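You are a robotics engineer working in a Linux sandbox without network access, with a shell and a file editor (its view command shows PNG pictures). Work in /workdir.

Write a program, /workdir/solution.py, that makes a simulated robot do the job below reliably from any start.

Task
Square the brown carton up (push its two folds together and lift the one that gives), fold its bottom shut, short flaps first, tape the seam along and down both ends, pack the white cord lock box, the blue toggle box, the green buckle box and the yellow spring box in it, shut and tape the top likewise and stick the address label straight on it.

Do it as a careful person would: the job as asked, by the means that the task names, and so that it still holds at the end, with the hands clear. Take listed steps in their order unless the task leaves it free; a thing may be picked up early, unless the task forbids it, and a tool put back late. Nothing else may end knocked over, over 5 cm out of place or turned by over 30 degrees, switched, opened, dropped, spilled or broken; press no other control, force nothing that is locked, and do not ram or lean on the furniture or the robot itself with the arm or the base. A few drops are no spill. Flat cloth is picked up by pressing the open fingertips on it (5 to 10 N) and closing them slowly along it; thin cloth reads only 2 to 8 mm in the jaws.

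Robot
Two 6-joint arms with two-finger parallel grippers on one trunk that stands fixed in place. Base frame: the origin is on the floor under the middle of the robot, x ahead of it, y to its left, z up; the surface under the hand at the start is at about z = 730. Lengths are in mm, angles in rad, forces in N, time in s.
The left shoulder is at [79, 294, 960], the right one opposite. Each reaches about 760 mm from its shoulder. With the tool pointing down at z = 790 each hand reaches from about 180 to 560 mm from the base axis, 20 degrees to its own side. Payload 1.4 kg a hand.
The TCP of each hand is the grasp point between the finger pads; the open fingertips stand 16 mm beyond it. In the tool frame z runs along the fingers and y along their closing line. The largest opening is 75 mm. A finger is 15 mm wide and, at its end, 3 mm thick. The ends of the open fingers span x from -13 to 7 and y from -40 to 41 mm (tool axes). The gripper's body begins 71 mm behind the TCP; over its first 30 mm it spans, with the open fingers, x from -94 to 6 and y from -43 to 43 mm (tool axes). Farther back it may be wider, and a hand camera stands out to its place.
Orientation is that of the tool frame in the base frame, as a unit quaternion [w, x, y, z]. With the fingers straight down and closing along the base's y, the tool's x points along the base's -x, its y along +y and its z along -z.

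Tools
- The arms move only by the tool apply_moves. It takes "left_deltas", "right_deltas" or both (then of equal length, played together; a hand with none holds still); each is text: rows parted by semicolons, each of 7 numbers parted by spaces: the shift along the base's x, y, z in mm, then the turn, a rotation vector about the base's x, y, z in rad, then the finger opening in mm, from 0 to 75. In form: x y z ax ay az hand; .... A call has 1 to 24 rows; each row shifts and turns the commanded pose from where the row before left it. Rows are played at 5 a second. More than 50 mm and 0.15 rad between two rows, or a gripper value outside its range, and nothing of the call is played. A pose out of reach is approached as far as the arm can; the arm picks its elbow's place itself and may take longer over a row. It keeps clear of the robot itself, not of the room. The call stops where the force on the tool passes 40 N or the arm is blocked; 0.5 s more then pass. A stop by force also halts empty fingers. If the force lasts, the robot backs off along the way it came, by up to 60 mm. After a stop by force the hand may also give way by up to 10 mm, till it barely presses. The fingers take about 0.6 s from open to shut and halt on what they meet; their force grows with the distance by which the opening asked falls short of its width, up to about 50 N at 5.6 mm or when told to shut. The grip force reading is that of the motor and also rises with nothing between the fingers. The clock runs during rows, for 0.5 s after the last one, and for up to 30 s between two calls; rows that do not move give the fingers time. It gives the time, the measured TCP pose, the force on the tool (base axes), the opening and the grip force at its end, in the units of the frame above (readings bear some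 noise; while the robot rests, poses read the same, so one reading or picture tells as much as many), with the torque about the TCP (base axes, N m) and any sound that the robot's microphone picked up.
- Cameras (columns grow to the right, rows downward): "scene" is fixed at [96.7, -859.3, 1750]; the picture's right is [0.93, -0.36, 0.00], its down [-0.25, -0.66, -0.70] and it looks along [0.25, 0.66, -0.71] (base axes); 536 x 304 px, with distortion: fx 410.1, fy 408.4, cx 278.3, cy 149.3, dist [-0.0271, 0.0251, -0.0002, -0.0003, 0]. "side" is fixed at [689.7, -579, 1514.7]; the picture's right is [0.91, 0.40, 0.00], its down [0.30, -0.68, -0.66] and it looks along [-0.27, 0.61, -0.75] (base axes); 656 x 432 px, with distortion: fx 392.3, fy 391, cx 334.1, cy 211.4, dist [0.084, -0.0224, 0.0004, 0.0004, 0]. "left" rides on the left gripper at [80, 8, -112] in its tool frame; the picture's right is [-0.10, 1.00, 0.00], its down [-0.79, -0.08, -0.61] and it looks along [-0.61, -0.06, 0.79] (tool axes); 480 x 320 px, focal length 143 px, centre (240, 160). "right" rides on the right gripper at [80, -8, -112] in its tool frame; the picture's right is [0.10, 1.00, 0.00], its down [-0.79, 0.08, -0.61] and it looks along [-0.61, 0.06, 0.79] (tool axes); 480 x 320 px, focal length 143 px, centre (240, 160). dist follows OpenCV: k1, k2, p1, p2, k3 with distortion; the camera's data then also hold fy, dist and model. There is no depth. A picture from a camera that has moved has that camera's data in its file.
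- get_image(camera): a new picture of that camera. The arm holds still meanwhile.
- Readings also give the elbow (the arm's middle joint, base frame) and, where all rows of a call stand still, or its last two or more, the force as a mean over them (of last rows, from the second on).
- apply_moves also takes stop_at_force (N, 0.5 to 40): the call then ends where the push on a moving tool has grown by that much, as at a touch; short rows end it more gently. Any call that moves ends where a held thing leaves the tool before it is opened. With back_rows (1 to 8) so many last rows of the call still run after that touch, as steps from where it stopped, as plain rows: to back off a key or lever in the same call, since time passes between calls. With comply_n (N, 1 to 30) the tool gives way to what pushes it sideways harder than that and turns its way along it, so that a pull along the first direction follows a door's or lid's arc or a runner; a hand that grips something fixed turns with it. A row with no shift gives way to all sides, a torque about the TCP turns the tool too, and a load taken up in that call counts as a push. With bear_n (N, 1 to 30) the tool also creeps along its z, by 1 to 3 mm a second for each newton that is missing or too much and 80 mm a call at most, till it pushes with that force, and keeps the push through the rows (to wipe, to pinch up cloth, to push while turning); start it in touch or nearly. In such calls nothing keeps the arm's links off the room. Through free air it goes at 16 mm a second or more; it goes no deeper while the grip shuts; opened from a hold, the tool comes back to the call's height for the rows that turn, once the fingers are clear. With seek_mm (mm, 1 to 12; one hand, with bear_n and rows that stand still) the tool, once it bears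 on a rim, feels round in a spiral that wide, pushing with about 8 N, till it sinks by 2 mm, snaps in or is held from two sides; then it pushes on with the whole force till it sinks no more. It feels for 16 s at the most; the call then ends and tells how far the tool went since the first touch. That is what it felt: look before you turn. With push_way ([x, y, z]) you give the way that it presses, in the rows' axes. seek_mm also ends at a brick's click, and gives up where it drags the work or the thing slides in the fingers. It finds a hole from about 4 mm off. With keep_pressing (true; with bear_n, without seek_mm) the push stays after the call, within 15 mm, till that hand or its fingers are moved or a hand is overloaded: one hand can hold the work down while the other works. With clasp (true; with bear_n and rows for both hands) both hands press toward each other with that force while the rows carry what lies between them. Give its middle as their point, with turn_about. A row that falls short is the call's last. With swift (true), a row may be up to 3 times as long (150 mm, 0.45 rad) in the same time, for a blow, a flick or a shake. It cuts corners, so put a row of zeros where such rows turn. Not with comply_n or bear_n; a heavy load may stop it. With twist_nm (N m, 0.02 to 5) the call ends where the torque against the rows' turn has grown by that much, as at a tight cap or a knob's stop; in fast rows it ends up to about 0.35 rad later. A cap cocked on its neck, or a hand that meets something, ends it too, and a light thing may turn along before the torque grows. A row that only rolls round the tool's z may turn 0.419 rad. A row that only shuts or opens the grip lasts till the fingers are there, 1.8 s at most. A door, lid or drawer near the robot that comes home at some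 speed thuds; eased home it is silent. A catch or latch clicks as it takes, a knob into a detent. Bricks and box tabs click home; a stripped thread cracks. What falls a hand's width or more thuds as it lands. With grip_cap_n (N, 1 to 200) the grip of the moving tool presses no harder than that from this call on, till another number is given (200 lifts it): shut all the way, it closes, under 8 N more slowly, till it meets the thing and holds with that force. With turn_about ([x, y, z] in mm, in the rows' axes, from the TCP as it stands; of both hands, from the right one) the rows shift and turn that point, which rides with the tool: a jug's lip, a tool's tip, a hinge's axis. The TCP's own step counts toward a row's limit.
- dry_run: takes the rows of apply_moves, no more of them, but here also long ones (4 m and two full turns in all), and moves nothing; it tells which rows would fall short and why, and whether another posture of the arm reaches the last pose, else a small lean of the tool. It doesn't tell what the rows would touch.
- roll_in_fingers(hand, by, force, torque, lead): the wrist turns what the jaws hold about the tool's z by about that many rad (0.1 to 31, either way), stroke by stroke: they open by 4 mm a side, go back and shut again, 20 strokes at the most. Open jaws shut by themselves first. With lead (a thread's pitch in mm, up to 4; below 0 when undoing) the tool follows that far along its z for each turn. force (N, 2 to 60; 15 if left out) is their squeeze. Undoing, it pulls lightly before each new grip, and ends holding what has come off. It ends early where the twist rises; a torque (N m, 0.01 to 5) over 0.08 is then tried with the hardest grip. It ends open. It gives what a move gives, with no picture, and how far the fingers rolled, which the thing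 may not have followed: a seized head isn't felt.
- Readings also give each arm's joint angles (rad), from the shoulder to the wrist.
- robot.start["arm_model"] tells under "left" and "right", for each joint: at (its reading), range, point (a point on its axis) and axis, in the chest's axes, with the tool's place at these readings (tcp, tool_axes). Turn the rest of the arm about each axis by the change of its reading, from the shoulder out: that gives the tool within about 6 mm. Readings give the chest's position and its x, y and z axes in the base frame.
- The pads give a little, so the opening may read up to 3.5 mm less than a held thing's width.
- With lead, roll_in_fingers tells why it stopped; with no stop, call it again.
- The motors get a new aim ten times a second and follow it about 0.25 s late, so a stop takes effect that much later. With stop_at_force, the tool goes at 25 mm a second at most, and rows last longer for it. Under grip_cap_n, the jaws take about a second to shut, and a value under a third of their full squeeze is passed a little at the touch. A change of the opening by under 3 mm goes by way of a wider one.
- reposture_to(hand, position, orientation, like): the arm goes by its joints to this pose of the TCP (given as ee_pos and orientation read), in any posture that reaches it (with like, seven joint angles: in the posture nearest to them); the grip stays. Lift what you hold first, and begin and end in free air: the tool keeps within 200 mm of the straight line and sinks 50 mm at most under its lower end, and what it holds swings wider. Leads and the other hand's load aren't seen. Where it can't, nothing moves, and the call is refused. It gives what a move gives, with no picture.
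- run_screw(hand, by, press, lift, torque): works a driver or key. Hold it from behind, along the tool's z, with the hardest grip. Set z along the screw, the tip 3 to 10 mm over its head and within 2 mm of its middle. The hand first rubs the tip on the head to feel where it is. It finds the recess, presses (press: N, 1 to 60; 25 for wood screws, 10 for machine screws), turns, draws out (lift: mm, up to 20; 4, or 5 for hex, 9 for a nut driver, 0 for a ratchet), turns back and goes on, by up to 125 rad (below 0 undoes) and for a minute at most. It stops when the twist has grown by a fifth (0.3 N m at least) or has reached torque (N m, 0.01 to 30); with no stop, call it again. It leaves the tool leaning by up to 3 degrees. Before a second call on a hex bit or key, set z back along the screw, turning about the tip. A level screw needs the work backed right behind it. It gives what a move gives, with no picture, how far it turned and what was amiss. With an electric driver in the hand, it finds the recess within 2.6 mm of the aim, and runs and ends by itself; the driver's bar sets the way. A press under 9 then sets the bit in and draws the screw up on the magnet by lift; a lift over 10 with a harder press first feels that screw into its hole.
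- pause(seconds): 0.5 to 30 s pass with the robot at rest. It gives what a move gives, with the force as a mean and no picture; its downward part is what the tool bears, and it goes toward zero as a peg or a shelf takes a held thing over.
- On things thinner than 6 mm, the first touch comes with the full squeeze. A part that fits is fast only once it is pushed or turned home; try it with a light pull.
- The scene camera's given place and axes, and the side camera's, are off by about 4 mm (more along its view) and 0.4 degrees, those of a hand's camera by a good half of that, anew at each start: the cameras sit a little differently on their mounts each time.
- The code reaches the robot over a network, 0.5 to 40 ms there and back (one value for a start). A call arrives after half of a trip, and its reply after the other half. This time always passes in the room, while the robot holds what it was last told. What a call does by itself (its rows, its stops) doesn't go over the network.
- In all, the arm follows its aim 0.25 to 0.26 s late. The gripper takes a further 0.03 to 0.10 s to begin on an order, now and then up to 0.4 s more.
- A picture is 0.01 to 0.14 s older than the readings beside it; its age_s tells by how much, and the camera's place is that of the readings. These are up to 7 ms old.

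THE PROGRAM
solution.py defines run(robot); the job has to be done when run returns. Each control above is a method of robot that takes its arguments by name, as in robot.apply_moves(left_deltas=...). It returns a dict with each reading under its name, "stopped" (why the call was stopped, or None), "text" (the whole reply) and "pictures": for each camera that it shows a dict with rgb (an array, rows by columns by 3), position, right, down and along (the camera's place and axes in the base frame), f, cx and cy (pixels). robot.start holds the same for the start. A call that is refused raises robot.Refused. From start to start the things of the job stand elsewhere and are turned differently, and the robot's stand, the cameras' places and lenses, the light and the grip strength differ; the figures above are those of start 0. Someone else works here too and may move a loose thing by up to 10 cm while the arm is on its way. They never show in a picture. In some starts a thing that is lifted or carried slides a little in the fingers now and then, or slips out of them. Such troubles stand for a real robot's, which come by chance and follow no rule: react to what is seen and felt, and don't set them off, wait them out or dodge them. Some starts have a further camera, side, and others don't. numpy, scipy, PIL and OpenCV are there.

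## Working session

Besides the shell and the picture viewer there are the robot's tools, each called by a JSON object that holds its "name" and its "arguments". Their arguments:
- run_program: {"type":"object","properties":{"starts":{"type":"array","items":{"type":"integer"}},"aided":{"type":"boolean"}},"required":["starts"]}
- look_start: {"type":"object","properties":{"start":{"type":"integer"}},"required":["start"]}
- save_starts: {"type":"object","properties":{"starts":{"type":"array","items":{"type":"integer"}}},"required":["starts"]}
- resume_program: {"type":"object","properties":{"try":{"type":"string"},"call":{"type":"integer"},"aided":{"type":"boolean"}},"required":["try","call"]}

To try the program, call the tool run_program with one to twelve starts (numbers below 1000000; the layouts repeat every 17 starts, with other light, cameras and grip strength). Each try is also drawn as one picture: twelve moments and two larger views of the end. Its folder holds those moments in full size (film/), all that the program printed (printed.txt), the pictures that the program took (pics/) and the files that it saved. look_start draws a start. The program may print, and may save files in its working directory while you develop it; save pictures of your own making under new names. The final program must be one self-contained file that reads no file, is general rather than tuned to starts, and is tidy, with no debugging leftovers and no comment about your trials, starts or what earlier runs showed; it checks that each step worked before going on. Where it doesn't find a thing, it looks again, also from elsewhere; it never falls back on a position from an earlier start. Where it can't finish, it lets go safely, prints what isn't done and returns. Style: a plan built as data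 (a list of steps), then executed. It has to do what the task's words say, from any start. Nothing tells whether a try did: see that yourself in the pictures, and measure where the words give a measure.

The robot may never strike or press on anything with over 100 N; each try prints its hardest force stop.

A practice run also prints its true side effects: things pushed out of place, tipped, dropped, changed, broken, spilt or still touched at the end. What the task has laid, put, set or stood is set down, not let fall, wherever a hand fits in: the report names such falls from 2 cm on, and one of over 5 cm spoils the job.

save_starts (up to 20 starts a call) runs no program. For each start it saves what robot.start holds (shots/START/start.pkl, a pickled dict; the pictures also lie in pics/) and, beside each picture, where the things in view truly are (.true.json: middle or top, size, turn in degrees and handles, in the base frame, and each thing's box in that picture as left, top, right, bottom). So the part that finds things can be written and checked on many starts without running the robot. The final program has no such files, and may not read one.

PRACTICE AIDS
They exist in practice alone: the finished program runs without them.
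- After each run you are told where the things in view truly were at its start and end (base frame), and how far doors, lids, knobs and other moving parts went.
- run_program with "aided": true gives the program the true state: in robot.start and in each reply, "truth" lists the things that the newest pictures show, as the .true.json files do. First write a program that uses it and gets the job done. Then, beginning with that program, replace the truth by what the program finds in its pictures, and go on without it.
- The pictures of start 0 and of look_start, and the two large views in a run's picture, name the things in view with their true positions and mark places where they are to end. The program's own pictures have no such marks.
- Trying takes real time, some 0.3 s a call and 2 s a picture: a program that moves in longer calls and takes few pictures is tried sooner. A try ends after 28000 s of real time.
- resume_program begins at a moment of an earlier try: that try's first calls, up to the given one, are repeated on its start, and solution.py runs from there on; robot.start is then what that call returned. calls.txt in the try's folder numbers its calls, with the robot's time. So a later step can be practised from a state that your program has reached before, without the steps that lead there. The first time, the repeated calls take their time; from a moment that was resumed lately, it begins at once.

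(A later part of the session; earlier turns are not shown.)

```bash
cd /workdir && cat src/h_steps.py
```

```text
# ---------------------------------------------------------------------------
# The steps of the job
# ---------------------------------------------------------------------------

CREASE_TIME = 14                            # seconds that a fold is held to make it stay
LABEL_PUSH = 11                             # makes the label stick
SLIDING = 3                                 # pull that a thing under a fingertip needs
LOOSE = (*BOXES, "gun")

# The hand that takes a loose thing, its opening on the way there, the thing's sizes where it is gripped,
# the squeeze that it bears, and the place (x, y, yaw) where it is least in the way.
Handling = collections.namedtuple("Handling", "hand gap sizes squeeze aside")
HANDLING = {"gun": Handling("right", GUN_GAP, (0, 22, 30), 200, (390, -480, 75)),
            **dict.fromkeys(BOXES, Handling("left", OPEN - 3, 2 * BOX_HALF, 20, (380, 420, 0)))}


class Station(collections.namedtuple("Station", "needs ideal yaws urgent", defaults=(None,))):
    """Where the carton is worked on.

    It names the hand poses that are to be possible there, the ideal place (x, y, yaw), the yaws
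    that are tried, and how many of the poses are enough to leave the carton where it is.
    """

    def first(self, count):
        return self._replace(needs=lambda *given: itertools.islice(self.needs(*given), count))


SQUARING = Station(Planner.squaring_poses, (420, -90, 90), range(60, 121, 10))
FOLDING = Station(functools.partial(Planner.folding_poses, packed=False), (400, -10, 100), range(70, 131, 15), 2)
TAPING = Station(Planner.taping_poses, (430, -60, 124), (116, 124, 132))
HALF_TURNED = Station(functools.partial(Planner.turning_poses, motion=turn("z", -95)), (460, 0, 45), (40, 45, 52))
TURNED = Station(Planner.taping_poses, (440, -45, -52), (-44, -52, -60))
TUMBLING = Station(functools.partial(Planner.turning_poses, motion=turn("x", 90)), (425, -20, 90), (80, 90, 100))
FILLING = Station(Planner.filling_poses, (405, 60, 100), range(70, 121, 10))
CLOSING = FILLING._replace(needs=functools.partial(Planner.folding_poses, packed=True), urgent=2)
ASIDE = Station(lambda *_: (), (440, 150, 105), (75, 90, 105, 120, 135))
LABELLING = Station(Planner.labelling_poses, (430, 60, 90), range(60, 121, 10))


class Job(Watcher):
    def begin_step(self):
        self.whim, self.shunned = 0, []

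    def think_again(self, trouble):
        """After a failed try: choose other poses and, at last or if room was lacking, another place for the carton."""
        self.whim += 4
        if "carton" in self.things and (isinstance(trouble, (NoRoom, NoWay)) or self.whim == 12):
            self.shunned.append(self.things["carton"].pose)

    def shuns(self, carton):
        return any(np.less(apart(carton.tidied().pose, pose), (55, 20)).all() for pose in self.shunned)

    def get_ready(self):
        self.survey()
        self.gun_home, self.packed = self.things["gun"], []

    @contextlib.contextmanager
    def without(self, names):
        """Plan as if some things were out of the way."""
        self.ignored = names
        yield
        self.ignored = ()

    def loose(self):
        """The loose things that are on the table, the nearest first."""
        return sorted(set(LOOSE) & set(self.things), key=lambda name: norm(origin(self.things[name].pose)))

    def park(self, hand):
        """Take a hand out of the way, to its own side."""
        x, y, z, lean = combinations((230, 280, 340), (260, 320, 380), (980, 1040, 1120), (20, 40))
        poses = shift(x, -SIGN[hand] * y, z) @ pointing(0, lean)
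        choice = self.choose(hand, poses[:, None], OPEN, abs(y - 350) / 20 + abs(x - 280) / 50 + z / 100,
                             held=self.arms[hand].held, beside=self.standing_balls(OTHER[hand]))
        if choice.merit > 0:
            self.travel(hand, choice.poses[0])

    def reach(self, *choices):
        """Bring hands to the first poses of their choices, one after the other."""
        def hindered(choice):
            poses, room = (choice.poses, 3 * ROOM) if len(choices) == 1 else (choice.poses[0], ROOM)
            return ball_distance(self.sweep(choice.hand, poses, choice.gap, self.arms[choice.hand].held),
                                 self.standing_balls(OTHER[choice.hand])) < room

        if min(choice.merit for choice in choices) <= -6:
            raise NoRoom("no room for the hands")
        order = sorted(choices, key=hindered)
        for attempt in range(3):
            try:
                if attempt or hindered(order[0]):
                    self.park(OTHER[order[0].hand])
                for choice in order:
                    self.travel(choice.hand, choice.poses[0], None if self.arms[choice.hand].held else choice.gap)
                return
            except NoWay:
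                order.reverse()
        raise NoWay("no free way for the hands")

    def approach(self, name, *choices):
        """Bring hands to a thing. Gives their poses, adjusted to what is seen from there."""
        before = self.things[name].pose
        self.reach(*choices)
        after = self.confirm(name).pose
        distance, angle = apart(before, after)
        if distance > 12 or angle > 7:
            raise Trouble(f"the {name} has moved")
        for other in self.loose():
            if other != name and self.has_moved(other):
                raise Trouble(f"the {other} has moved")
        return [after @ inv(before) @ choice.poses for choice in choices]

    def stand_clear(self):
        for hand in HANDS:
            with contextlib.suppress(NoWay):
                self.park(hand)

    def recover(self):
        """After a mishap, get back to empty hands that stand clear, as far as that can be done."""
        self.ignored, self.unknown = (), []
        for remedy in (self.ease_off, self.back_away, self.set_down, self.stand_clear, self.find_shaken):
            with contextlib.suppress(Trouble, self.robot.Refused):
                remedy()

    def ease_off(self):
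        self.wait(1)
        for hand, arm in self.arms.items():
            if arm.held and arm.held.name in LOOSE and (hand == self.slipped or self.opening(hand) < 10):
                self.things[arm.held.name] = levelled(arm.held.at(arm.pose() @ arm.held.pose), shaken=True)
                arm.held = None
        self.slipped = None
        self.move({hand: [Aim(arm.pose(), arm.aim.gap)] for hand, arm in self.arms.items()}, SLOW, dwell=1)

    def back_away(self):
        """Draw the hands back, and lift them till they are free."""
        def hemmed_in(hand):
            balls = self.standing_balls(hand)
            return (block_distance(balls[:, :3], self.screens(HANDS)) - balls[:, 3]).min() < 10

        self.nudge({hand: 25 * Z - 25 * arm.aim.pose[:3, 2] for hand, arm in self.arms.items()}, SLOW)
        for hand in filter(hemmed_in, 4 * HANDS):
            self.nudge({hand: 35 * Z}, SLOW)

    def set_down(self, names=LOOSE):
        """Put what the hands hold of some things back where it was taken from."""
        for hand, arm in self.arms.items():
            if arm.held and arm.held.name in names:
                with contextlib.suppress(NoWay):
                    self.park(OTHER[hand])
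                self.put(hand, arm.held.rest)

    def find_shaken(self):
        for name in self.loose():
            if self.things[name].shaken:
                self.see(name)

    # -- Loose things --------------------------------------------------------

    def pick(self, name, choice):
        """Take a thing from the table, with the first two poses of a choice."""
        hand, gap, sizes, squeeze, _ = HANDLING[name]
        arm, grip = self.arms[hand], self.approach(name, choice._replace(gap=gap))[0][1]
        thing = self.things[name]
        self.move({hand: [Aim(grip @ shift(z=-40), gap)]}, 10, dwell=1)
        self.settle(hand)
        self.move({hand: [Aim(grip, gap)]}, 10, dwell=1)
        self.grip(hand, 0, grip_cap_n=squeeze)
        if abs(self.opening(hand) - sizes[abs(grip[:3, 1] @ thing.pose[:3, :3]).argmax()]) > 6:
            self.grip(hand, gap)
            self.things[name] = thing.at(thing.pose, shaken=True)
            raise Trouble(f"the fingers missed the {name}")
        arm.held = self.things.pop(name).at(inv(grip) @ thing.pose, name=name, rest=thing.pose)
        self.nudge({hand: 45 * Z - 25 * arm.aim.pose[:3, 2]}, 10)

    def put(self, hand, pose):
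        """Set down what a hand holds."""
        arm = self.arms[hand]
        tool, gap = pose @ inv(arm.held.pose), min(self.opening(hand) + 26, OPEN - 3)
        self.travel(hand, moved(tool, 45 * Z - 15 * tool[:3, 2]))
        self.move({hand: [Aim(moved(tool, 20 * Z)), Aim(tool)]}, SLOW, dwell=1)
        self.things[arm.held.name], arm.held = arm.held.at(pose), None
        self.move({hand: [Aim(tool)]}, dwell=2)
        self.grip(hand, gap)
        self.move({hand: [Aim(tool @ HOVER, gap)]})

    def relocate(self, name, suitable=bool, ideal=None):
        """Move a box or the gun to a suitable place, near an ideal one or else off to the side.

        If it lies askew, it is set down so that it tips toward upright.
        """
        hand, gap, *_, aside = HANDLING[name]
        for _ in range(2):
            if self.pick_poses(hand, name, lifting_grips(name, self.things[name])[0], gap).merit < 3:
                self.pull_nearer(name)
        thing, ideal = self.things[name], ideal or aside
        grips, cost = lifting_grips(name, thing)
        righted, lean, above = righting(thing, self.random.choice((-1, 1)))

        def released(place):
            return rested(place.at(place.pose @ lean), above)

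        def needs(place):
            yield self.pick_poses(hand, name, grips, gap - 14 * (above > 0), cost, [thing, released(place)])

        yaws = ideal[2] + (np.arange(-180, 180, 20) if name == "gun" or above else np.arange(-100, 101, 25))
        goal = self.best_place(filter(suitable, self.free_places(name, righted, ideal, yaws, (300, 540), 10 + above)), needs)
        if goal is None:
            raise NoRoom(f"no place for the {name}")
        self.pick(name, next(needs(goal)))
        self.put(hand, released(goal).pose)
        self.things[name] = goal
        self.see(name)

    def set_upright(self, name):
        for _ in range(4):
            if not self.see(name).askew():
                return
            self.relocate(name)
        raise Trouble(f"the {name} does not come to lie upright")

    def lay_ready(self, name, poses_for):
        """See to it that a thing lies where it can be taken with certain poses, and give those."""
        self.set_upright(name)
        if poses_for(self.see(name)).merit < 4:
            self.relocate(name, lambda place: poses_for(place).merit > 10)
        return poses_for(self.things[name])

    def make_room(self, names, way, choices):
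        """Clear some loose things from where the hands and the carton are going to be."""
        balls = np.vstack([self.sweep(choice.hand, choice.poses, choice.gap) for choice in choices]
                          + [np.pad(moment.points(), ((0, 0), (0, 1))) for moment in way[1:]])

        def room(thing):
            return (block_distance(balls[:, :3], thing.blocks()) - balls[:, 3]).min()

        for name in self.loose():
            if name in names and room(self.things[name]) < ROOM and room(self.see(name)) < ROOM:
                self.relocate(name, lambda place: room(place) > ROOM + 8)

    # -- Moving the carton ---------------------------------------------------

    def suits(self, station, carton, least):
        """Whether the carton can be worked on where it is."""
        return (min(station.yaws) - 12 < yaw_of(carton.pose) < max(station.yaws) + 12
                and self.footing(carton, ("carton",)) > -8 and not self.shuns(carton)
                and all(choice.merit > least for choice in station.first(station.urgent).needs(self, carton)))

    def place_carton(self, station):
        """See to it that the carton is at a station."""
        for least in (AMPLE / 2, 1, 0, -3):
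            if self.suits(station, self.see("carton"), least):
                return
            self.move_carton(station)
        raise Trouble("the carton does not get to its place")

    def move_carton(self, station, tumble=0):
        """Clear a place for a station and move the carton there, or as far toward it as one hold allows."""
        carton = self.see("carton")
        for name in filter(self.has_moved, self.loose()):
            self.see(name)
        flat = carton.skew < -80
        way_to = functools.partial(sliding_way if flat else carton_way, carton)

        def holds(way):
            return self.sliding_poses(way) if flat else (self.clasp_poses(hand, way) for hand in HANDS)

        def search(station, tumble, least):
            def needs(place):
                yield from station.needs(self, place.tidied())
                way = way_to(place)
                if min(self.footing(moment, ("carton",)) for moment in way[2:-1]) > -12:
                    yield from holds(way)
                else:
                    yield Choice(-100, None, None, None)

            places = self.free_places("carton", carton.at(carton.pose @ turn("x", tumble)), station.ideal, station.yaws,
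                                      room=14 if tumble else 4)
            goal = self.best_place(itertools.filterfalse(self.shuns, places), needs, least)
            return goal and (way_to(goal), list(needs(goal)))

        wishes = [(station, tumble, AMPLE / 2), (station.first(station.urgent), tumble, 0)]
        if tumble:
            wishes += [(station.first(0), tumble, 0), (TUMBLING, 0, 0)]
        else:
            yaw = (yaw_of(carton.pose) + station.ideal[2]) / 2
            wishes.append((ASIDE._replace(ideal=(*station.ideal[:2], yaw), yaws=(yaw - 12, yaw, yaw + 12)), 0, 0))
        for wish in wishes:
            for names in [(), BOXES][:1 + (len(self.packed) < len(BOXES))] + [LOOSE] * (station is not TAPING):
                with self.without(names):
                    found = search(*wish)
                if found and np.less(apart(found[0][-1].pose, carton.pose), (12, 4)).all():
                    return
                with contextlib.suppress(NoRoom):
                    if found:
                        self.make_room(names, *found)
                        return (self.drag if flat else self.clasp)("carton", found[0], list(holds(found[0])))
        raise Trouble("no place to work on the carton")

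    def tumble(self, station, end):
        """Give the carton a quarter turn about its length, toward having a given end up."""
        carton = self.see("carton")
        rises = carton.at(carton.pose @ turn("x", -90)).tidied().upper_end() == end
        self.move_carton(station, -90 if rises else 90)

    def drag(self, name, way, choices):
        """Slide a thing over the table, under shut fingertips or pinched between open ones."""
        poses, gap = dict(zip([choice.hand for choice in choices], self.approach(name, *choices))), choices[0].gap
< truncated lines 308-363 >
...c(1, 1, 0) - 6 * Z) for pose, push in zip(left[1:], pushes)],
                 "right": [Aim(pose, 0, push + min(angle / 6, 3) * Z)
                           for pose, push, angle in zip(right[2:], pushes, angles)]}
        self.set_stop(left, [Aim(pose) for pose in right[:2]])
        for k in range(len(OPENING)):
            self.move({hand: paths[hand][k:k + 1] for hand in HANDS}, SLOW, dwell=2)
            self.peek("opening")
            gave = self.lag("right") @ carton.pose[:3, 0] < 22
            if not gave:
                break
        self.wait(6)
        self.move({"left": [Aim(left[k + 1], 0, -3 * Z)],
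                   "right": [Aim(pose) for pose in right[k + 2:-5 if gave else 1:-1]]}, SLOW)
        self.things["carton"] = carton.opened(25 if gave else 2)
        along = carton.pose[:3, 0]
        self.nudge({"left": 10 * along + 15 * Z, "right": -25 * along}, SLOW)
        self.nudge({"left": 30 * Z, "right": 50 * Z})

    def set_stop(self, poses, right):
        """Stand the left fingers on the table, while the right hand goes through some aims."""
        self.move({"left": [Aim(poses[0]), Aim(moved(poses[1], 20 * Z))], "right": right[:1]}, SLOW, dwell=1)
        self.settle("left")
        self.move({"left": [Aim(poses[1]), Aim(poses[1], 0, -6 * Z)], "right": right[1:]}, SLOW, dwell=1)

    def overbend_carton(self):
        """Take the risen fold well past square, so that it springs back to square."""
        carton = self.see("carton")
        angles = np.linspace(carton.skew + 90, OVERBEND[0], 6)
        left, right = self.approach("carton", self.stop_poses(carton, angles), self.hook_poses(carton, angles))
        along = carton.pose[:3, 0]
        self.set_stop(left, [Aim(pose, OPEN) for pose in right[:2]])
        self.move({"left": [Aim(pose, 0, -3 * along - 5 * Z) for pose in left[1:]],
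                   "right": [Aim(pose, OPEN, 2 * along) for pose in right[2:-len(OVERBEND)]]}, SLOW)
        self.peek("hooked")
        bearing = [Aim(pose, OPEN, -4 * Z, vec(0, OPEN / 2, TIP)) for pose in right[-len(OVERBEND):]]
        self.move({"right": bearing[:1], "left": [Aim(left[-1])]}, SLOW)
        self.nudge({"left": 25 * along + 15 * Z}, SLOW)
        self.things["carton"] = carton.opened(OVERBEND[0])
        self.park("left")
        self.peek("left off")
        self.move({"right": bearing[1:]}, SLOW)
        self.wait(3)
        self.peek("over")
        self.move({"right": [Aim(aim.pose, OPEN) for aim in bearing[-2::-1]]}, SLOW)
        self.nudge({"right": 60 * Z})
        self.things["carton"] = carton.opened(90)

    # -- Folding -------------------------------------------------------------

    def fold_short_flaps(self, packed):
        carton = self.see("carton")
        most = {"left": 180, "right": ON_STACK if packed else 180}
        choices = [self.short_flap_poses(hand, carton, most[hand]) for hand in HANDS]
        paths = {}
        poses = dict(zip(HANDS, self.approach("carton", *choices)))
        for hand in HANDS:
            angles = np.minimum(SHORT_FOLD, most[hand])
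            pushes = np.where(angles < SHORT_FOLD, 8, np.where(angles > 0, SHORT_PUSH, 1))
            paths[hand] = [Aim(pose, 0, -push * carton.flap(OWN_END[hand], angle)[:3, 0])
                           for pose, angle, push in zip(poses[hand], angles, pushes)][1:]
        self.move(paths, 10)
        self.wait(CREASE_TIME)
        self.peek("short held")
        self.move({hand: [Aim(pose) for pose in poses[hand][-2:1:-1]] for hand in HANDS}, 10)
        self.things["carton"] = carton.folded({0: 92, 2: 58 if packed else 92})

    def fold_long_flap(self, side, packed):
        carton = self.see("carton")
        hand, push, hold = self.long_flap_poses(carton, side, packed)
        helper, (push, hold) = OTHER[hand], self.approach("carton", push, hold)
        down, backing = (-15 * Z, 0.4) if packed else (np.zeros(3), 1)
        self.move({hand: [Aim(push[1])], helper: [Aim(hold[1]), Aim(hold[1], 0, down)]}, SLOW)

        def round_crease(pose):
            x, _, z = point_of(inv(carton.flap(side, 0)) @ pose @ inv(AT_TIP)).T
            return np.arctan2(-x, z)

        def bear(angle, slope):
            k, share = divmod(np.interp(angle, LONG_FOLD, np.linspace(0, len(push) - 1.001, len(push))), 1)
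            force = long_push(carton, side, slope, strength)
            self.move({hand: [Aim(blend(*push[int(k):][:2], share), 0, force)],
                       helper: [Aim(hold[1], 0, down - backing * force * vec(1, 1, 0))]}, SLOW, dwell=1)
            pose = moved(self.arms[hand].pose(), self.lag(helper) * vec(1, 1, 0))
            return np.interp(round_crease(pose), round_crease(push), LONG_FOLD)

        carton, strength, angle = self.things["carton"], LONG_PUSH, 0
        for _ in range(12):
            before, angle = angle, bear(angle + 18, angle + 12)
            strength = np.clip(strength + (before + 16 - angle) / 8, LONG_PUSH - 2, LONG_PUSH + 7)
            self.peek("fold %.0f %.1f" % (angle, strength))
            if angle > 80:
                break
        strength += 1
        if bear(90, angle + 8) < 76:
            self.peek("failed")
            raise Trouble("the long flap does not fold")
        self.wait(CREASE_TIME)
        self.peek("long held")
        self.move({helper: [Aim(hold[1]), Aim(hold[0])]}, SLOW)
        self.move({hand: [Aim(pose) for pose in push[:-6:-1]]}, SLOW)
        self.things["carton"] = carton.folded({0: 90, 2: 90, side: 53})

    # -- Taping --------------------------------------------------------------

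    def lay_gun_ready(self):
        return self.lay_ready("gun", lambda place: self.pick_poses("right", "gun", TAPING_GRIP[None], GUN_GAP, 0, [place]))

    def tape(self):
        """Lay a strip up the right end and along the seam, and cut it on the far edge."""
        right = self.arms["right"]
        carton = self.see("carton")
        self.pick("gun", self.lay_gun_ready())
        straddle = self.approach("carton", *self.taping_poses(carton, right.held))[1]
        sprung, carton = self.things["carton"], self.things["carton"].shut()

        def roll(place, push=(0, 0), off=(0, 0, 0)):
            return Aim(gun_on(carton, *np.add(STROKE[place], off)) @ inv(right.held.pose), 0,
                       push[0] * carton.pose[:3, 0] + push[1] * Z, point_of(right.held.pose, *ROLLER))

        hold = -(HOLD_PUSH + 5 * (not sprung.taped[0].any())) * Z - 2 * sprung.pose[:3, 0]
        self.move({"left": [Aim(moved(straddle[1], 30 * Z), OPEN), Aim(moved(straddle[1], 15 * Z), OPEN, -10 * Z),
                            Aim(straddle[1], OPEN, hold)]}, SLOW, dwell=2)
        if self.lag("left")[2] < -8:
            raise Trouble("the flaps are not held down")
        self.see_held("right")
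        self.move({"right": [roll("before")]}, SLOW, dwell=1)
        self.settle("right")
        self.move({"right": [roll("start")]}, 6)
        self.steer("right", [roll("start", (4.8, 0)), roll("rise", (4.8, 0), (0, -22, 0)), roll("rise", (4.5, 0))])
        self.move({"right": [roll("rise", off=(-3, 0, 0)), roll("rise", off=(-5, 20, 0)),
                             roll("on", off=(-16, 9, 0)), roll("on", off=(0, 8, 0))]}, 6, dwell=1)
        self.settle("right")
        trim = self.steer("right", [roll("on", (0, -3)), roll("on", (0, -6.5)),
                                    roll("tacked", (0, -6.5), (-35, 0, 0)), roll("tacked", (0, -6.5))])
        self.peek("tacked")
        self.move({"left": [Aim(straddle[1], OPEN), Aim(straddle[0], OPEN)]}, SLOW)
        self.park("left")
        self.steer("right", [roll("off", (0, -6.5), (-45 * k, 0, 3 * k)) for k in (2, 1, 0)], trim)
        self.move({"right": [roll("off", (1, -1), (12, 0, -10)), roll("cut", (0, -1), (0, 12, 0)), roll("cut", (0, -2))]}, 6)
        self.peek("cut")
        self.move({"right": [roll("cut"), roll("cut", off=(10, 70, 10))]}, SLOW)
        self.things["carton"] = carton
        self.put("right", right.held.rest)
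        if self.tape_shows():
            self.things["carton"].taped[0, OWN_END["right"]] = True

    # -- Packing -------------------------------------------------------------

    def next_box(self, carton):
        """The first box that can be laid ready for packing, and the poses for that."""
        for name in sorted(set(BOXES) & set(self.things), key=BOXES.index):
            with contextlib.suppress(NoRoom):
                return name, self.lay_ready(name, functools.partial(self.packing_poses, carton, len(self.packed), name))
        raise NoRoom("no box can be taken")

    def pack(self):
        name, choice = self.next_box(self.see("carton"))
        self.pick(name, choice)
        arm = self.arms["left"]
        way = choice.poses[2:] @ arm.held.pose
        self.travel("left", choice.poses[2])
        self.see_held("left")
        distance, angle = apart(way[0] @ inv(arm.held.pose), choice.poses[2])
        if distance > 14 or angle > 12:
            raise Trouble(f"the {name} has slid in the fingers")
        way, = self.approach("carton", choice._replace(poses=way @ inv(arm.held.pose)))
        self.move({"left": [Aim(pose) for pose in way]}, 10, dwell=1)
        self.peek("in")
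        if norm(self.lag("left")) > 14:
            self.move({"left": [Aim(pose) for pose in way[::-1]]}, 10)
            raise Trouble(f"the {name} does not go in")
        box, arm.held = arm.held.at(moved(way[-1] @ arm.held.pose, -8 * Z), shaken=True), None
        self.grip("left", BOX_GAP)
        self.packed.append(name)
        self.move({"left": [Aim(pose, BOX_GAP) for pose in way[-2::-1]]})
        sighting = self.track(name, box, self.views_of(box))
        self.peek("packed", name, sighting, self.views_of(box))
        if sighting.missed > 3 * sighting.found + 20:
            self.things[self.packed.pop()] = levelled(box)
            raise Trouble(f"the {name} is not to be seen in the carton")
        carton = self.things["carton"]
        carton.weight = CARTON_WEIGHT + BOX_WEIGHT * len(self.packed)
        carton.middle = np.mean(SLOTS[:len(self.packed)], 0)[0] * X

    # -- The label -----------------------------------------------------------

    def take_label(self, hold):
        hand, arm = hold.hand, self.arms[hold.hand]
        poses, = self.approach("label", hold._replace(gap=LABEL_GAP))
        self.move({hand: [Aim(pose, LABEL_GAP) for pose in poses[:2]]}, SLOW, dwell=1)
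        self.settle(hand)
        self.grip(hand, 0)
        label = self.things.pop("label")
        arm.held = label.at(inv(poses[1]) @ label.pose, name="label", rest=label.pose)
        self.move({hand: [Aim(poses[2])]}, 5)

    def lay_label(self, hand, poses, goal):
        """Lower the label on the carton, again if it does not lie as it should. Gives the poses as corrected."""
        label = make_laid_label(moved(goal, -2.5 * Z), 26)
        for _ in range(3):
            self.move({hand: [Aim(poses[1]), Aim(poses[1], 0, -1.5 * Z)]}, 6)
            sighting = self.track("stuck label", label, self.views_of(label))
            self.peek("laid", "label", sighting, self.views_of(label))
            if not clear(sighting) or np.less(apart(sighting.thing.pose, label.pose), (8, 2.5)).all():
                return poses
            poses = label.pose @ inv(sighting.thing.pose) @ poses
            self.nudge({hand: 20 * Z}, SLOW)
            self.move({hand: [Aim(moved(poses[1], 20 * Z))]}, SLOW)
        raise Trouble("the label does not lie straight")

    def dab(self, hand, poses):
        """Press with the fingertips at one pose after the other, and go on pressing at the last."""
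        rising = []
        for pose in poses:
            down = [Aim(moved(pose, 25 * Z)), Aim(pose)]
            self.move({hand: [*rising, *down, Aim(pose, 0, -LABEL_PUSH * Z)]}, SLOW, dwell=3)
            rising = down[::-1]

    def lift_off(self, hand):
        self.nudge({hand: 0 * Z}, SLOW)
        self.nudge({hand: 45 * Z}, SLOW)

    def stick_label(self):
        """One hand lays the label on, and lets go of it while the other presses it down."""
        carton = self.see("carton")
        if "label" in self.things:
            self.see("label")
            if self.label_poses(carton)[0].merit < 4:
                with contextlib.suppress(NoRoom):
                    self.make_room(LOOSE, [], self.labelling_poses(carton))
            self.label_hold = self.label_poses(carton), carton.pose
            self.take_label(self.label_hold[0][0])
        (hold, press, goal), planned = self.label_hold
        hand, helper = hold.hand, press.hand
        poses, = self.approach("carton", hold._replace(poses=carton.pose @ inv(planned) @ hold.poses[3:]))
        goal, pressing = self.things["carton"].pose @ goal, self.things["carton"].pose @ inv(planned) @ press.poses
        _, on, off = self.lay_label(hand, poses, goal)
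        self.travel(helper, pressing[0], 0)
        self.things["stuck label"], self.arms[hand].held = make_laid_label(moved(goal, -2.5 * Z)), None
        try:
            self.dab(helper, pressing[1:])
        finally:
            self.move({hand: [Aim(moved(on, 6 * Z), 12)]}, dwell=3)
            self.move({hand: [Aim(off, 12)]}, 4)
        self.lift_off(helper)
        self.park(helper)
        self.park(hand)

    def smooth_label(self):
        """Press on each third of the label."""
        carton, label = self.see("carton"), self.see("stuck label")
        middle = origin(inv(carton.pose) @ label.pose)[:2]
        choice = max((self.press_poses(hand, carton, [middle], repeats=LABEL_THIRD * vec(-1, 0, 1)) for hand in HANDS),
                     key=operator.attrgetter("merit"))
        self.dab(choice.hand, self.approach("carton", choice)[0][1:])
        self.lift_off(choice.hand)

    def return_gun(self):
        """Lay the gun where it was found, or as near to that as can be."""
        home = self.gun_home.pose
        self.set_upright("gun")
        if apart(self.see("gun").pose, home)[0] > 20:
            self.relocate("gun", ideal=(*origin(home)[:2], yaw_of(home)))

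    # -- Checks --------------------------------------------------------------

    def is_open(self, angle):
        return self.see("carton").skew + 90 > angle

    def stands(self, *ends):
        return self.see("carton").upper_end() in ends

    def is_folded(self, *sides):
        return self.see("carton").flaps[0, sides].min() > 35

    def has_strips(self, count):
        return self.things["carton"].taped[0].sum() >= count

    def is_turned(self):
        return self.see("carton").taped[0, OWN_END["left"]]

    def is_packed(self, count):
        return len(self.packed) >= count

    def is_labelled(self):
        if "stuck label" not in self.things:
            return False
        place = inv(self.see("carton").pose) @ self.see("stuck label").pose
        return abs(wrap(yaw_of(place), 180)) < 6 and (abs(origin(place)[:2]) < (50, 40)).all()
```

```bash
cd /workdir && sed -n 305,365p src/h_steps.py; cat src/i_plan.py
```

```text
    def drag(self, name, way, choices):
        """Slide a thing over the table, under shut fingertips or pinched between open ones."""
        poses, gap = dict(zip([choice.hand for choice in choices], self.approach(name, *choices))), choices[0].gap
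        push = Z * (0 if gap else -8)
        self.move({hand: [Aim(poses[hand][1], gap), Aim(poses[hand][1], 0, push)] for hand in poses}, SLOW, dwell=3)
        self.things[name] = way[-1]
        self.move({hand: [Aim(pose, 0, push + SLIDING * unit(origin(pose - before)))
                          for before, pose in zip(poses[hand][1:], poses[hand][2:-1])] for hand in poses}, SLOW)
        self.move({hand: [Aim(self.arms[hand].pose()), Aim(self.arms[hand].pose(), gap)] for hand in poses}, SLOW, dwell=3)
        self.nudge(dict.fromkeys(poses, 45 * Z))

    def pull_nearer(self, name):
        """Slide a thing that cannot be lifted where it lies toward the middle of the arm's reach."""
        thing, (hand, gap, *_) = self.things[name], HANDLING[name]
        inward = (origin(ARM_BASE[hand]) - origin(thing.pose))[:2]
        home = azimuth(inward * (norm(inward) - 400))
        ways = [sliding_way(thing, thing.at(moved(thing.pose, length * heading(home + aside))))
                for length in (130, 90, 50) for aside in (0, 20, -20, 40, -40, 60, -60)]

        def hold(way):
            if name != "gun":
                return self.drag_poses(hand, name, way, BOX_HALF * thing.pose[2, :3])
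            pinch = self.drag_poses(hand, name, way, HANDLE_END, [yaw_of(thing.pose)], [0], gap)
            if pinch.merit > 0 and not thing.askew():
                return pinch
            return self.drag_poses(hand, name, way, ROLL + vec(ROLL_RADIUS, ROLL_RADIUS, 24) * thing.pose[2, :3])

        way = max(ways, key=lambda way: min(8, hold(way).merit, *(self.footing(moment, (name,)) for moment in way[1:])))
        self.drag(name, way, [hold(way)])
        self.see(name)

    def clasp(self, name, way, choices):
        """Carry the carton between the two hands."""
        carton, poses = way[0], dict(zip(HANDS, self.approach(name, *choices)))
        squeeze = 5 + 1.3 * carton.weight
        paths = {}
        for hand in HANDS:
            bearing = [0] + [carton.weight / 2] * (len(way) - 3) + [0, 0]
            paths[hand] = [Aim(pose, 0, lift * Z - squeeze * wall[:3, 0])
                           for pose, wall, lift in zip(poses[hand][1:], clasped_walls(hand, way), bearing)]
        self.move({hand: [Aim(poses[hand][1])] + paths[hand][:2] for hand in HANDS}, SLOW)
        self.move({hand: paths[hand][2:-2] for hand in HANDS}, 12)
        self.things["carton"] = way[-1].tidied()
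        self.move({hand: [*paths[hand][-2:], Aim(poses[hand][-2]), Aim(poses[hand][-1])] for hand in HANDS}, SLOW)

    # -- Squaring up ---------------------------------------------------------

    def diagonal(self, carton, angle):
        """The direction from the right fold to the left one."""
        return bed_of(carton)[:3, :3] @ unit(-origin(right_fold(angle)))

    def open_carton(self):
        """Push the two folds together and lift the right one."""
        carton = self.see("carton")
        angles = [angle for angle, _ in OPENING]
        left, right = self.approach("carton", self.stop_poses(carton, angles), self.lift_poses(carton))
        carton = self.things["carton"]
        pushes = [push * self.diagonal(carton, angle) for angle, push in OPENING]
        paths = {"left": [Aim(pose, 0, -0.8 * push * vec(1, 1, 0) - 6 * Z) for pose, push in zip(left[1:], pushes)],
                 "right": [Aim(pose, 0, push + min(angle / 6, 3) * Z)
                           for pose, push, angle in zip(right[2:], pushes, angles)]}


# ---------------------------------------------------------------------------
# The plan
# ---------------------------------------------------------------------------

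# A step brings the carton to its station, does its action and makes its check.
# If that goes wrong, it is tried again with other poses.
Step = collections.namedtuple("Step", "what station action check", defaults=(None,))
call = operator.methodcaller
TRIES = 6


def shutting(end, station, packed):
    """The steps that fold an end of the carton shut and tape it."""
    return [
        Step(f"fold the short {end} flaps", station, call("fold_short_flaps", packed), call("is_folded", *SHORT_SIDES)),
        Step(f"fold the far {end} flap", station, call("fold_long_flap", FAR, packed), call("is_folded", FAR)),
        Step(f"fold the near {end} flap", station, call("fold_long_flap", NEAR, False), call("is_folded", NEAR)),
        Step("lay the tape gun ready", ASIDE, call("lay_gun_ready")),
        Step(f"tape the {end} from one end", TAPING, call("tape"), call("has_strips", 1)),
        Step("turn the carton round", HALF_TURNED, call("move_carton", TURNED), call("is_turned")),
        Step(f"tape the {end} from the other end", TAPING, call("tape"), call("has_strips", 2)),
    ]


PLAN = [
    Step("find the things", None, call("get_ready")),
    Step("open the flat carton", SQUARING, call("open_carton"), call("is_open", 12)),
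    Step("square the carton up", None, call("overbend_carton"), call("is_open", 82)),
    Step("stand the carton bottom up", None, call("tumble", FOLDING, "bottom"), call("stands", "bottom")),
    *shutting("bottom", FOLDING, packed=False),
    Step("lay the carton on its side", TUMBLING, call("tumble", TUMBLING, "top"), call("stands", None, "top")),
    Step("stand the carton top up", None, call("tumble", FILLING, "top"), call("stands", "top")),
    *[Step(f"pack box {count} of 4", FILLING, call("pack"), call("is_packed", count)) for count in (1, 2, 3, 4)],
    *shutting("top", CLOSING, packed=True),
    Step("stick the address label on", LABELLING, call("stick_label"), call("is_labelled")),
    Step("press the address label down", None, call("smooth_label")),
    Step("put the tape gun back", None, call("return_gun")),
    Step("take the hands away", None, call("stand_clear")),
]


def perform(job, step):
    """Do a step of the plan. Tells whether it worked."""
    job.begin_step()
    for tries in range(TRIES):
        try:
            job.set_down()
            if tries and step.check and step.check(job):
                return True
            if step.station and not any(arm.held for arm in job.arms.values()):
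                job.place_carton(step.station)
            step.action(job)
            if not step.check or step.check(job):
                return True
            raise Trouble("not yet as it should be")
        except Exception as trouble:
            print(f"{step.what}: {trouble}")
            job.think_again(trouble)
                job.recover()
    return False


def run(robot):
    job = Job(robot)
    for number, step in enumerate(PLAN):
        if not perform(job, step):
                job.set_down(SMALL_THINGS)
            print("Not done:", "; ".join(later.what for later in PLAN[number:]))
            return
    print("The carton is packed, taped and labelled.")
```

```bash
cd /workdir && cat src/g_sight.py
```

```text
# ---------------------------------------------------------------------------
# Looking
# ---------------------------------------------------------------------------

# How far an arm may differ from its model: its base, its joints' zeros and its camera's mount.
ARM_SPREAD = np.r_[12, 4, 4, 0.01, 0.02, 0.01, 0.006, 0.012, 0.012, 0.05, 0.05, 0.05, 2.3, 2.3, 2.3, [0.004] * 3]
SCENE_SPREAD = np.r_[5, 5, 9, [0.008] * 3]
SMALL_THINGS = {**{name: make_box(name.split()[0]) for name in BOXES}, "gun": make_gun(), "label": make_label()}
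HELD_SPREAD = vec(9, 1.5, 9, 0.02, 0.15, 0.04)                  # of a thing between the fingers
TAPE_CONTRAST = 0.11                                            # log of red / blue, against the card
WIDE, CLOSE = (28, 20, 13, 8, 5, 3), (8, 5, 3, 3)               # pixels searched in the rounds of a fit


def camera_pose(picture):
    pose = shift(*picture["position"])
    pose[:3, :3] = Rotation.from_matrix(np.c_[picture["right"], picture["down"], picture["along"]]).as_matrix()
    return pose


def weight_of(sighting):
    return sighting.found - 1.5 * sighting.missed


def trust(sighting):
    """Like its weight, but so that one of which nothing shows comes last."""
    return sighting.found ** 4 / (sighting.found + sighting.missed + 1) ** 3


def better(sighting, others):
    """The best of some sightings, if it is plainly better than the one at hand."""
    return max([other for other in others if weight_of(other) > weight_of(sighting) + 18 and other.found > other.missed
                and other.missed * sighting.found <= 0.7 * sighting.missed * other.found] + [sighting], key=weight_of)


def clear(sighting, share=0.6):
    return sighting.found >= max(8, share * (sighting.found + sighting.missed)) and sighting.doubt < 5


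class Watcher(Planner):
    def __init__(self, robot):
        super().__init__(robot)
        given = {name: camera_pose(picture) for name, picture in robot.start["pictures"].items()}
        self.cameras = {hand: Camera(inv(self.read_pose(hand)) @ given[hand], self.arms[hand]) for hand in HANDS}
        self.cameras["scene"] = Camera(given["scene"])
        self.views = {name: self.view_of(name, robot.start["pictures"][name]) for name in self.cameras}

    def note(self, reply):
        super().note(reply)
        self.views, self.seen = {}, set()   # the pictures taken and the things seen since the last move

    def view_of(self, name, picture):
        balls = [arm.balls(arm.angles(), self.opening(hand)) for hand, arm in self.arms.items()]
        return View(picture, self.cameras[name], np.vstack(balls))

    def view(self, name):
        if not self.views:
            self.wait(0.5)
        if name not in self.views:
            self.views[name] = self.view_of(name, self.robot.get_image(camera=name)["pictures"][name])
        return self.views[name]

    def others(self, skip):
        """The things that may hide some named ones."""
        return ([thing for name, thing in self.things.items() if name not in (*skip, "table", "room")]
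                + [arm.held.at(arm.pose() @ arm.held.pose) for hand, arm in self.arms.items()
                   if arm.held and hand not in skip])

    def screens(self, skip):
        return [b for thing in self.others(skip) for b in thing.blocks()]

    def views_of(self, thing):
        """Pictures from those cameras that point at a thing."""
        def points_at(camera):
            return not camera.arm or unit(origin(inv(camera.arm.pose() @ camera.mount) @ thing.pose))[2] > 0.4

        return [self.view(name) for name, camera in self.cameras.items() if points_at(camera)]

    def track(self, name, thing, views):
        """Fit a thing that is about where it is thought to be. The outline of another one does not count."""
        others = self.others((name, "feeder") if name == "label" else (name,))
        sighting, = fit(views, lambda values: [thing.varied(values)], thing.spread(), others)
        taken = [b for other in others if not other.shaken for b in other.solid().blocks()]
        return sighting if block_distance(origin(sighting.thing.pose), taken) > 0 else sighting._replace(found=0)

    def search(self, name, thing, chart, allowed):
        """The best sighting of a thing in some cells of a chart."""
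        turns = range(-180, 180, 10) if name in ("gun", "label") else range(-90, 90, 10)
        return max((self.track(name, place, chart.views) for place in chart.search(thing, turns, allowed)), key=trust)

    def record(self, name, thing):
        self.things[name] = thing.tidied()
        if name == "label":
            self.things["feeder"] = make_feeder(thing.pose)
        if name == "table":
            self.things["room"] = make_room(thing.pose)

    def on_table(self, chart, margin=0):
        """Which cells of a chart lie on the table."""
        if "table" not in self.things:
            return norm(chart.cells - (500, 0), axis=1) < 600
        local = carry(inv(self.things["table"].pose), np.pad(chart.cells, ((0, 0), (0, 1))))
        return (abs(local[:, :2]) < np.subtract(TABLE_HALF, margin)).all(1)

    # -- At the start --------------------------------------------------------

    def calibrate(self, views, reaches):
        """Fit the arms' errors, the cameras' places and the known things to the pictures, all at once."""
        names = [name for name, thing in self.things.items() if thing.looks()]
        things = [self.things[name] for name in names]
        spreads = [ARM_SPREAD, ARM_SPREAD, SCENE_SPREAD] + [thing.spread() for thing in things]

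        def build(values):
            parts = np.split(values, np.cumsum([len(spread) for spread in spreads])[:-1])
            self.errors = np.concatenate(parts[:3])
            for camera, errors in zip(self.cameras.values(), parts):
                camera.mount = camera.given @ twist(errors[-6:])
                if camera.arm:
                    camera.arm.base, camera.arm.offset = ARM_BASE[camera.arm.hand] @ twist(errors), errors[6:12]
            return [thing.varied(part) for thing, part in zip(things, parts[3:])]

        sightings = fit(views, build, np.concatenate(spreads), self.others(names), reaches, self.errors)
        for name, sighting in zip(names, sightings):
            self.record(name, sighting.thing)
        for arm in self.arms.values():
            arm.aim = arm.aim._replace(pose=arm.pose())
        return sightings

    def first_look(self):
        """Find the large things from where the robot starts, so that the arms can move safely."""
        views, self.errors = [self.view(name) for name in self.cameras], []

        def trial(name, place, before):
            self.things, self.errors = {**before[0], name: place}, before[1]
            sightings = self.calibrate(views, WIDE if name == "carton" else WIDE[2:])
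            return sum(map(weight_of, sightings)), self.things, self.errors

        self.things = {}
        for name, thing, turns, margin in (("carton", make_flat_carton(), range(0, 180, 6), 0),
                                           ("table", make_table(), range(-72, 73, 4), 0),
                                           ("stand", make_stand(), range(-90, 91, 6), 130)):
            places = [place for chart in (Chart(views[-1:]), Chart(views))
                      for place in chart.search(thing, turns, self.on_table(chart, margin), 2)]
            before = self.things, self.errors
            _, self.things, self.errors = max((trial(name, place, before) for place in places), key=lambda t: t[0])
            self.calibrate(views, CLOSE)
        return views

    def look_round(self, views):
        """Two more views: of what has been seen least, from postures unlike the earlier ones."""
        margins = {"table": 100, "stand": vec(30, 100, 30), "room": 25}
        self.unknown = padded(ROBOT_BODY, 20) + [b for name, margin in margins.items()
                                                 for b in padded(self.things[name].blocks(), margin)]
        targets = carry(self.things["table"].pose, np.transpose(combinations((-220, -70), range(-390, 391, 130), (0,))))
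        cover = sum(view.locate(targets)[1] / norm(targets - origin(view.pose), axis=1) ** 2 for view in views)
        for hand, arm in self.arms.items():
            options = (self.outlooks(hand, targets[k], (290, 370), tuple(self.things)) for k in np.argsort(cover))
            poses = np.concatenate([arm.aim.pose[None], *itertools.islice(filter(len, options), 4)])
            before = np.array([view.angles for view in views if view.camera.arm is arm])
            steps = norm((arm.solve(poses)[0][:, None] - before) * vec(1.5, 1.5, 1, 1, 1.2, 0.6), axis=-1)
            novelty = np.minimum(steps.min(1), 0.5 + 0.25 * len(before))
            self.visit(hand, poses, 0.2 * steps[:, -1] - novelty)
        self.unknown = []
        return [self.view(hand) for hand in HANDS]

    def take_stock(self, views):
        """Improve the calibration, and search the table for the things that are not yet found."""
        self.calibrate(views, WIDE[1:])
        chart, stand = Chart(views), self.things["stand"]
        self.record("stand", max((self.track("stand", stand.at(stand.pose @ shift(y=y)), views)
                                  for y in range(-150, 151, 50)), key=weight_of).thing)
        for name, thing in SMALL_THINGS.items():
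            if name not in self.things:
                sighting = self.search(name, thing, chart, self.on_table(chart))
                if clear(sighting) and sighting.found > 40:
                    self.record(name, sighting.thing)

    def survey(self):
        """Look round till all things are found and it is known how far the arms are off."""
        views = self.first_look()
        for rounds in (3, 4, 3, 3):
            for _ in range(rounds):
                views += self.look_round(views)
            views.append(self.view("scene"))
            self.take_stock(views)
            missing = [name for name in SMALL_THINGS if name not in self.things]
            if len(views) > 15 and not missing:
                self.calibrate(views, CLOSE)
                return
        raise Trouble("not found: " + ", ".join(missing))

    # -- During the job ------------------------------------------------------

    def outlooks(self, hand, target, distances, skip):
        """Free tool poses from which a hand's camera has a point well in view."""
        direction, lean, roll, below, distance = combinations(range(-120, 121, 30), (12, 28, 44), range(0, 360, 30),
                                                              (12, 25, 38), distances)
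        eyes = shift(*target) @ pointing(direction, lean, roll) @ shift(z=-distance)
        poses = eyes @ turn("y", below) @ shift(*-origin(self.cameras[hand].mount))
        poses = poses[free_length(target, -eyes[:, :3, 2], padded(ROBOT_BODY, 30) + self.screens(skip)) > distance]
        other = self.standing_balls(OTHER[hand]) + vec(0, 0, 0, 25)
        return poses[self.merit(hand, poses[:, None], OPEN, beside=other) > 20]

    def visit(self, hand, poses, cost):
        """Go to the cheapest of some poses to which there is a way."""
        for k in np.argsort(cost)[:9:3]:
            with contextlib.suppress(NoWay):
                return self.travel(hand, poses[k], OPEN)

    def glances(self, name, face=Z, at=(0, 0, 0)):
        """Sets of views of a point of a thing: first from where the hands are, then from new places before a face."""
        views = self.views_of(self.things[name])
        yield views
        for hand in 2 * sorted(HANDS, key=lambda hand: apart(self.things[name].pose, ARM_BASE[hand])[0]):
            arm, target = self.arms[hand], point_of(self.things[name].pose, *at)
            if arm.held or arm.aim.force.any():
                continue
            poses = self.outlooks(hand, target, (270, 340, 430), (name, "feeder"))
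            ways = unit(origin(poses @ self.cameras[hand].mount) - target)
            poses, ways = poses[ways @ face > 0.35], ways[ways @ face > 0.35]
            if len(poses):
                likeness = (ways @ np.transpose([unit(origin(view.pose) - target) for view in views])).max(1)
                self.visit(hand, poses, 900 * np.maximum(likeness, 0.85) + norm(origin(poses) - target, axis=1)
                           + norm((arm.solve(poses)[0] - arm.angles()) * LEVERS, axis=1) / 4)
                views = views[:-1] + [self.view(hand), self.view("scene")]
                yield views[-5:]

    def sighting(self, name, thing, views, attitudes=(), radius=180):
        """The best fit for a thing: as it is thought to be, else in another state, else at another place."""
        best = self.track(name, thing, views)
        for _ in range(2):
            if best.missed > 10:
                best = better(best, [self.track(name, other, views) for other in best.thing.variants()])
        if best.missed > 0.3 * best.found or radius > 200 or thing.shaken and attitudes:
            chart = Chart(views, self.screens((name, "feeder")), origin(thing.pose)[:2], radius + 170)
            near = (chart.distances < radius) & self.on_table(chart)
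            found = (self.search(name, guess, chart, near) for guess in (thing, *attitudes))
            if thing.shaken and attitudes:
                return max(best, *found, key=lambda other: trust(other) * (1 + other.thing.pose[2, 2] / 10))
            for other in found:
                best = better(best, [other])
                if clear(best, 0.75):
                    break
        return best

    def see(self, name):
        """Where and how a thing is now. One that is shaken, or not found as it was, is looked at from several sides."""
        thing, sure = self.things[name], 0
        if name in self.seen:
            return thing
        for count, views in enumerate(self.glances(name)):
            sighting = self.sighting(name, thing, views, thing.attitudes(), 180 + 300 * (count // 2) * (not sure))
            if thing.shaken:
                sighting = better(self.track(name, sighting.thing.settled(), views), [sighting])
            self.peek("see", name, sighting, views)
            if clear(sighting, 0.7 if count < 2 else 0.55):
                self.record(name, sighting.thing)
                thing, sure = self.things[name].at(self.things[name].pose, shaken=thing.shaken), sure + 1
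                if sure > thing.shaken:
                    break
            elif count and sighting.missed > sighting.found:
                thing = thing.at(thing.pose, shaken=True)
        if not sure:
            raise Trouble(f"the {name} is not to be seen")
        self.seen.add(name)
        return self.things[name]

    def has_moved(self, name):
        """Whether the pictures at hand show that a thing has left its place. It then counts as shaken."""
        thing = self.things[name]
        sighting = self.sighting(name, thing, list(self.views.values()))
        if clear(sighting) and apart(thing.pose, sighting.thing.pose)[0] > 22:
            thing = sighting.thing
        elif thing.shaken or sighting.missed < 2 * sighting.found + 20:
            return False
        self.peek("moved", name, sighting, list(self.views.values()))
        self.things[name] = thing.at(thing.pose, shaken=True)
        return True

    def confirm(self, name):
        """Look at a thing from where the hands are: it may have been moved while they came."""
        thing = self.things[name]
        views = self.views_of(thing)
        sighting = self.sighting(name, thing, views)
        self.peek("confirm", name, sighting, views)
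        if sighting.missed > sighting.found + 5:
            raise Trouble(f"the {name} is no longer where it was")
        if clear(sighting):
            self.record(name, sighting.thing)
        return self.things[name]

    def see_held(self, hand):
        """Find how a thing sits between the fingers."""
        arm = self.arms[hand]
        tool, held = arm.pose(), arm.held
        views = self.views_of(held.at(tool))
        best = max((fit(views, lambda values: [held.at(tool @ twist(values) @ held.pose)], HELD_SPREAD,
                        self.others((hand,)), start=vec(0, 0, 0, 0, swivel), slack=0.3)[0]
                    for swivel in (0, -0.2, 0.2)), key=weight_of)
        self.peek("held", hand, best, views)
        if best.missed > best.found + 5:
            raise Trouble(f"the {held.name} has slid in the fingers")
        arm.held = held.at(inv(tool) @ best.thing.pose)

    def tape_shows(self):
        """Whether tape runs up the right end of the carton and on past the middle of the seam."""
        carton = self.see("carton")
        track = np.array([(-END, 0, TOP - depth) for depth in (28, 13)] + [(x, 0, TOP) for x in range(-101, 30, 18)])
        normals = np.where(track[:, 2:] < TOP, -carton.pose[:3, 0], Z)
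        points = carry(carton.pose, track + vec(-12, 12, -45, 45)[:, None, None] * Y)
        evidence = np.full(len(track), np.nan)
        for views in self.glances("carton", -carton.pose[:3, 0], (-END, 0, TOP)):
            for view in views:
                pixels, seen = view.locate(points.reshape(-1, 3), self.screens(("carton",)))
                seen = seen.reshape(4, -1).all(0) & ((unit(origin(view.pose) - points[0]) * normals).sum(1) > 0.25)
                rgb = np.log(sample(view.rgb, pixels.reshape(4, -1, 2), cv2.INTER_LINEAR) + 4.0)
                contrast = vec(0.5, 0.5, -0.5, -0.5) @ (rgb[..., 0] - rgb[..., 2])
                evidence[seen] = np.fmax(evidence, contrast)[seen]
            self.peek("tape", "carton", evidence, views)
            if (evidence > TAPE_CONTRAST).all():
                break
        return (evidence > TAPE_CONTRAST).mean() > 0.5 and not (evidence < TAPE_CONTRAST).any()
```

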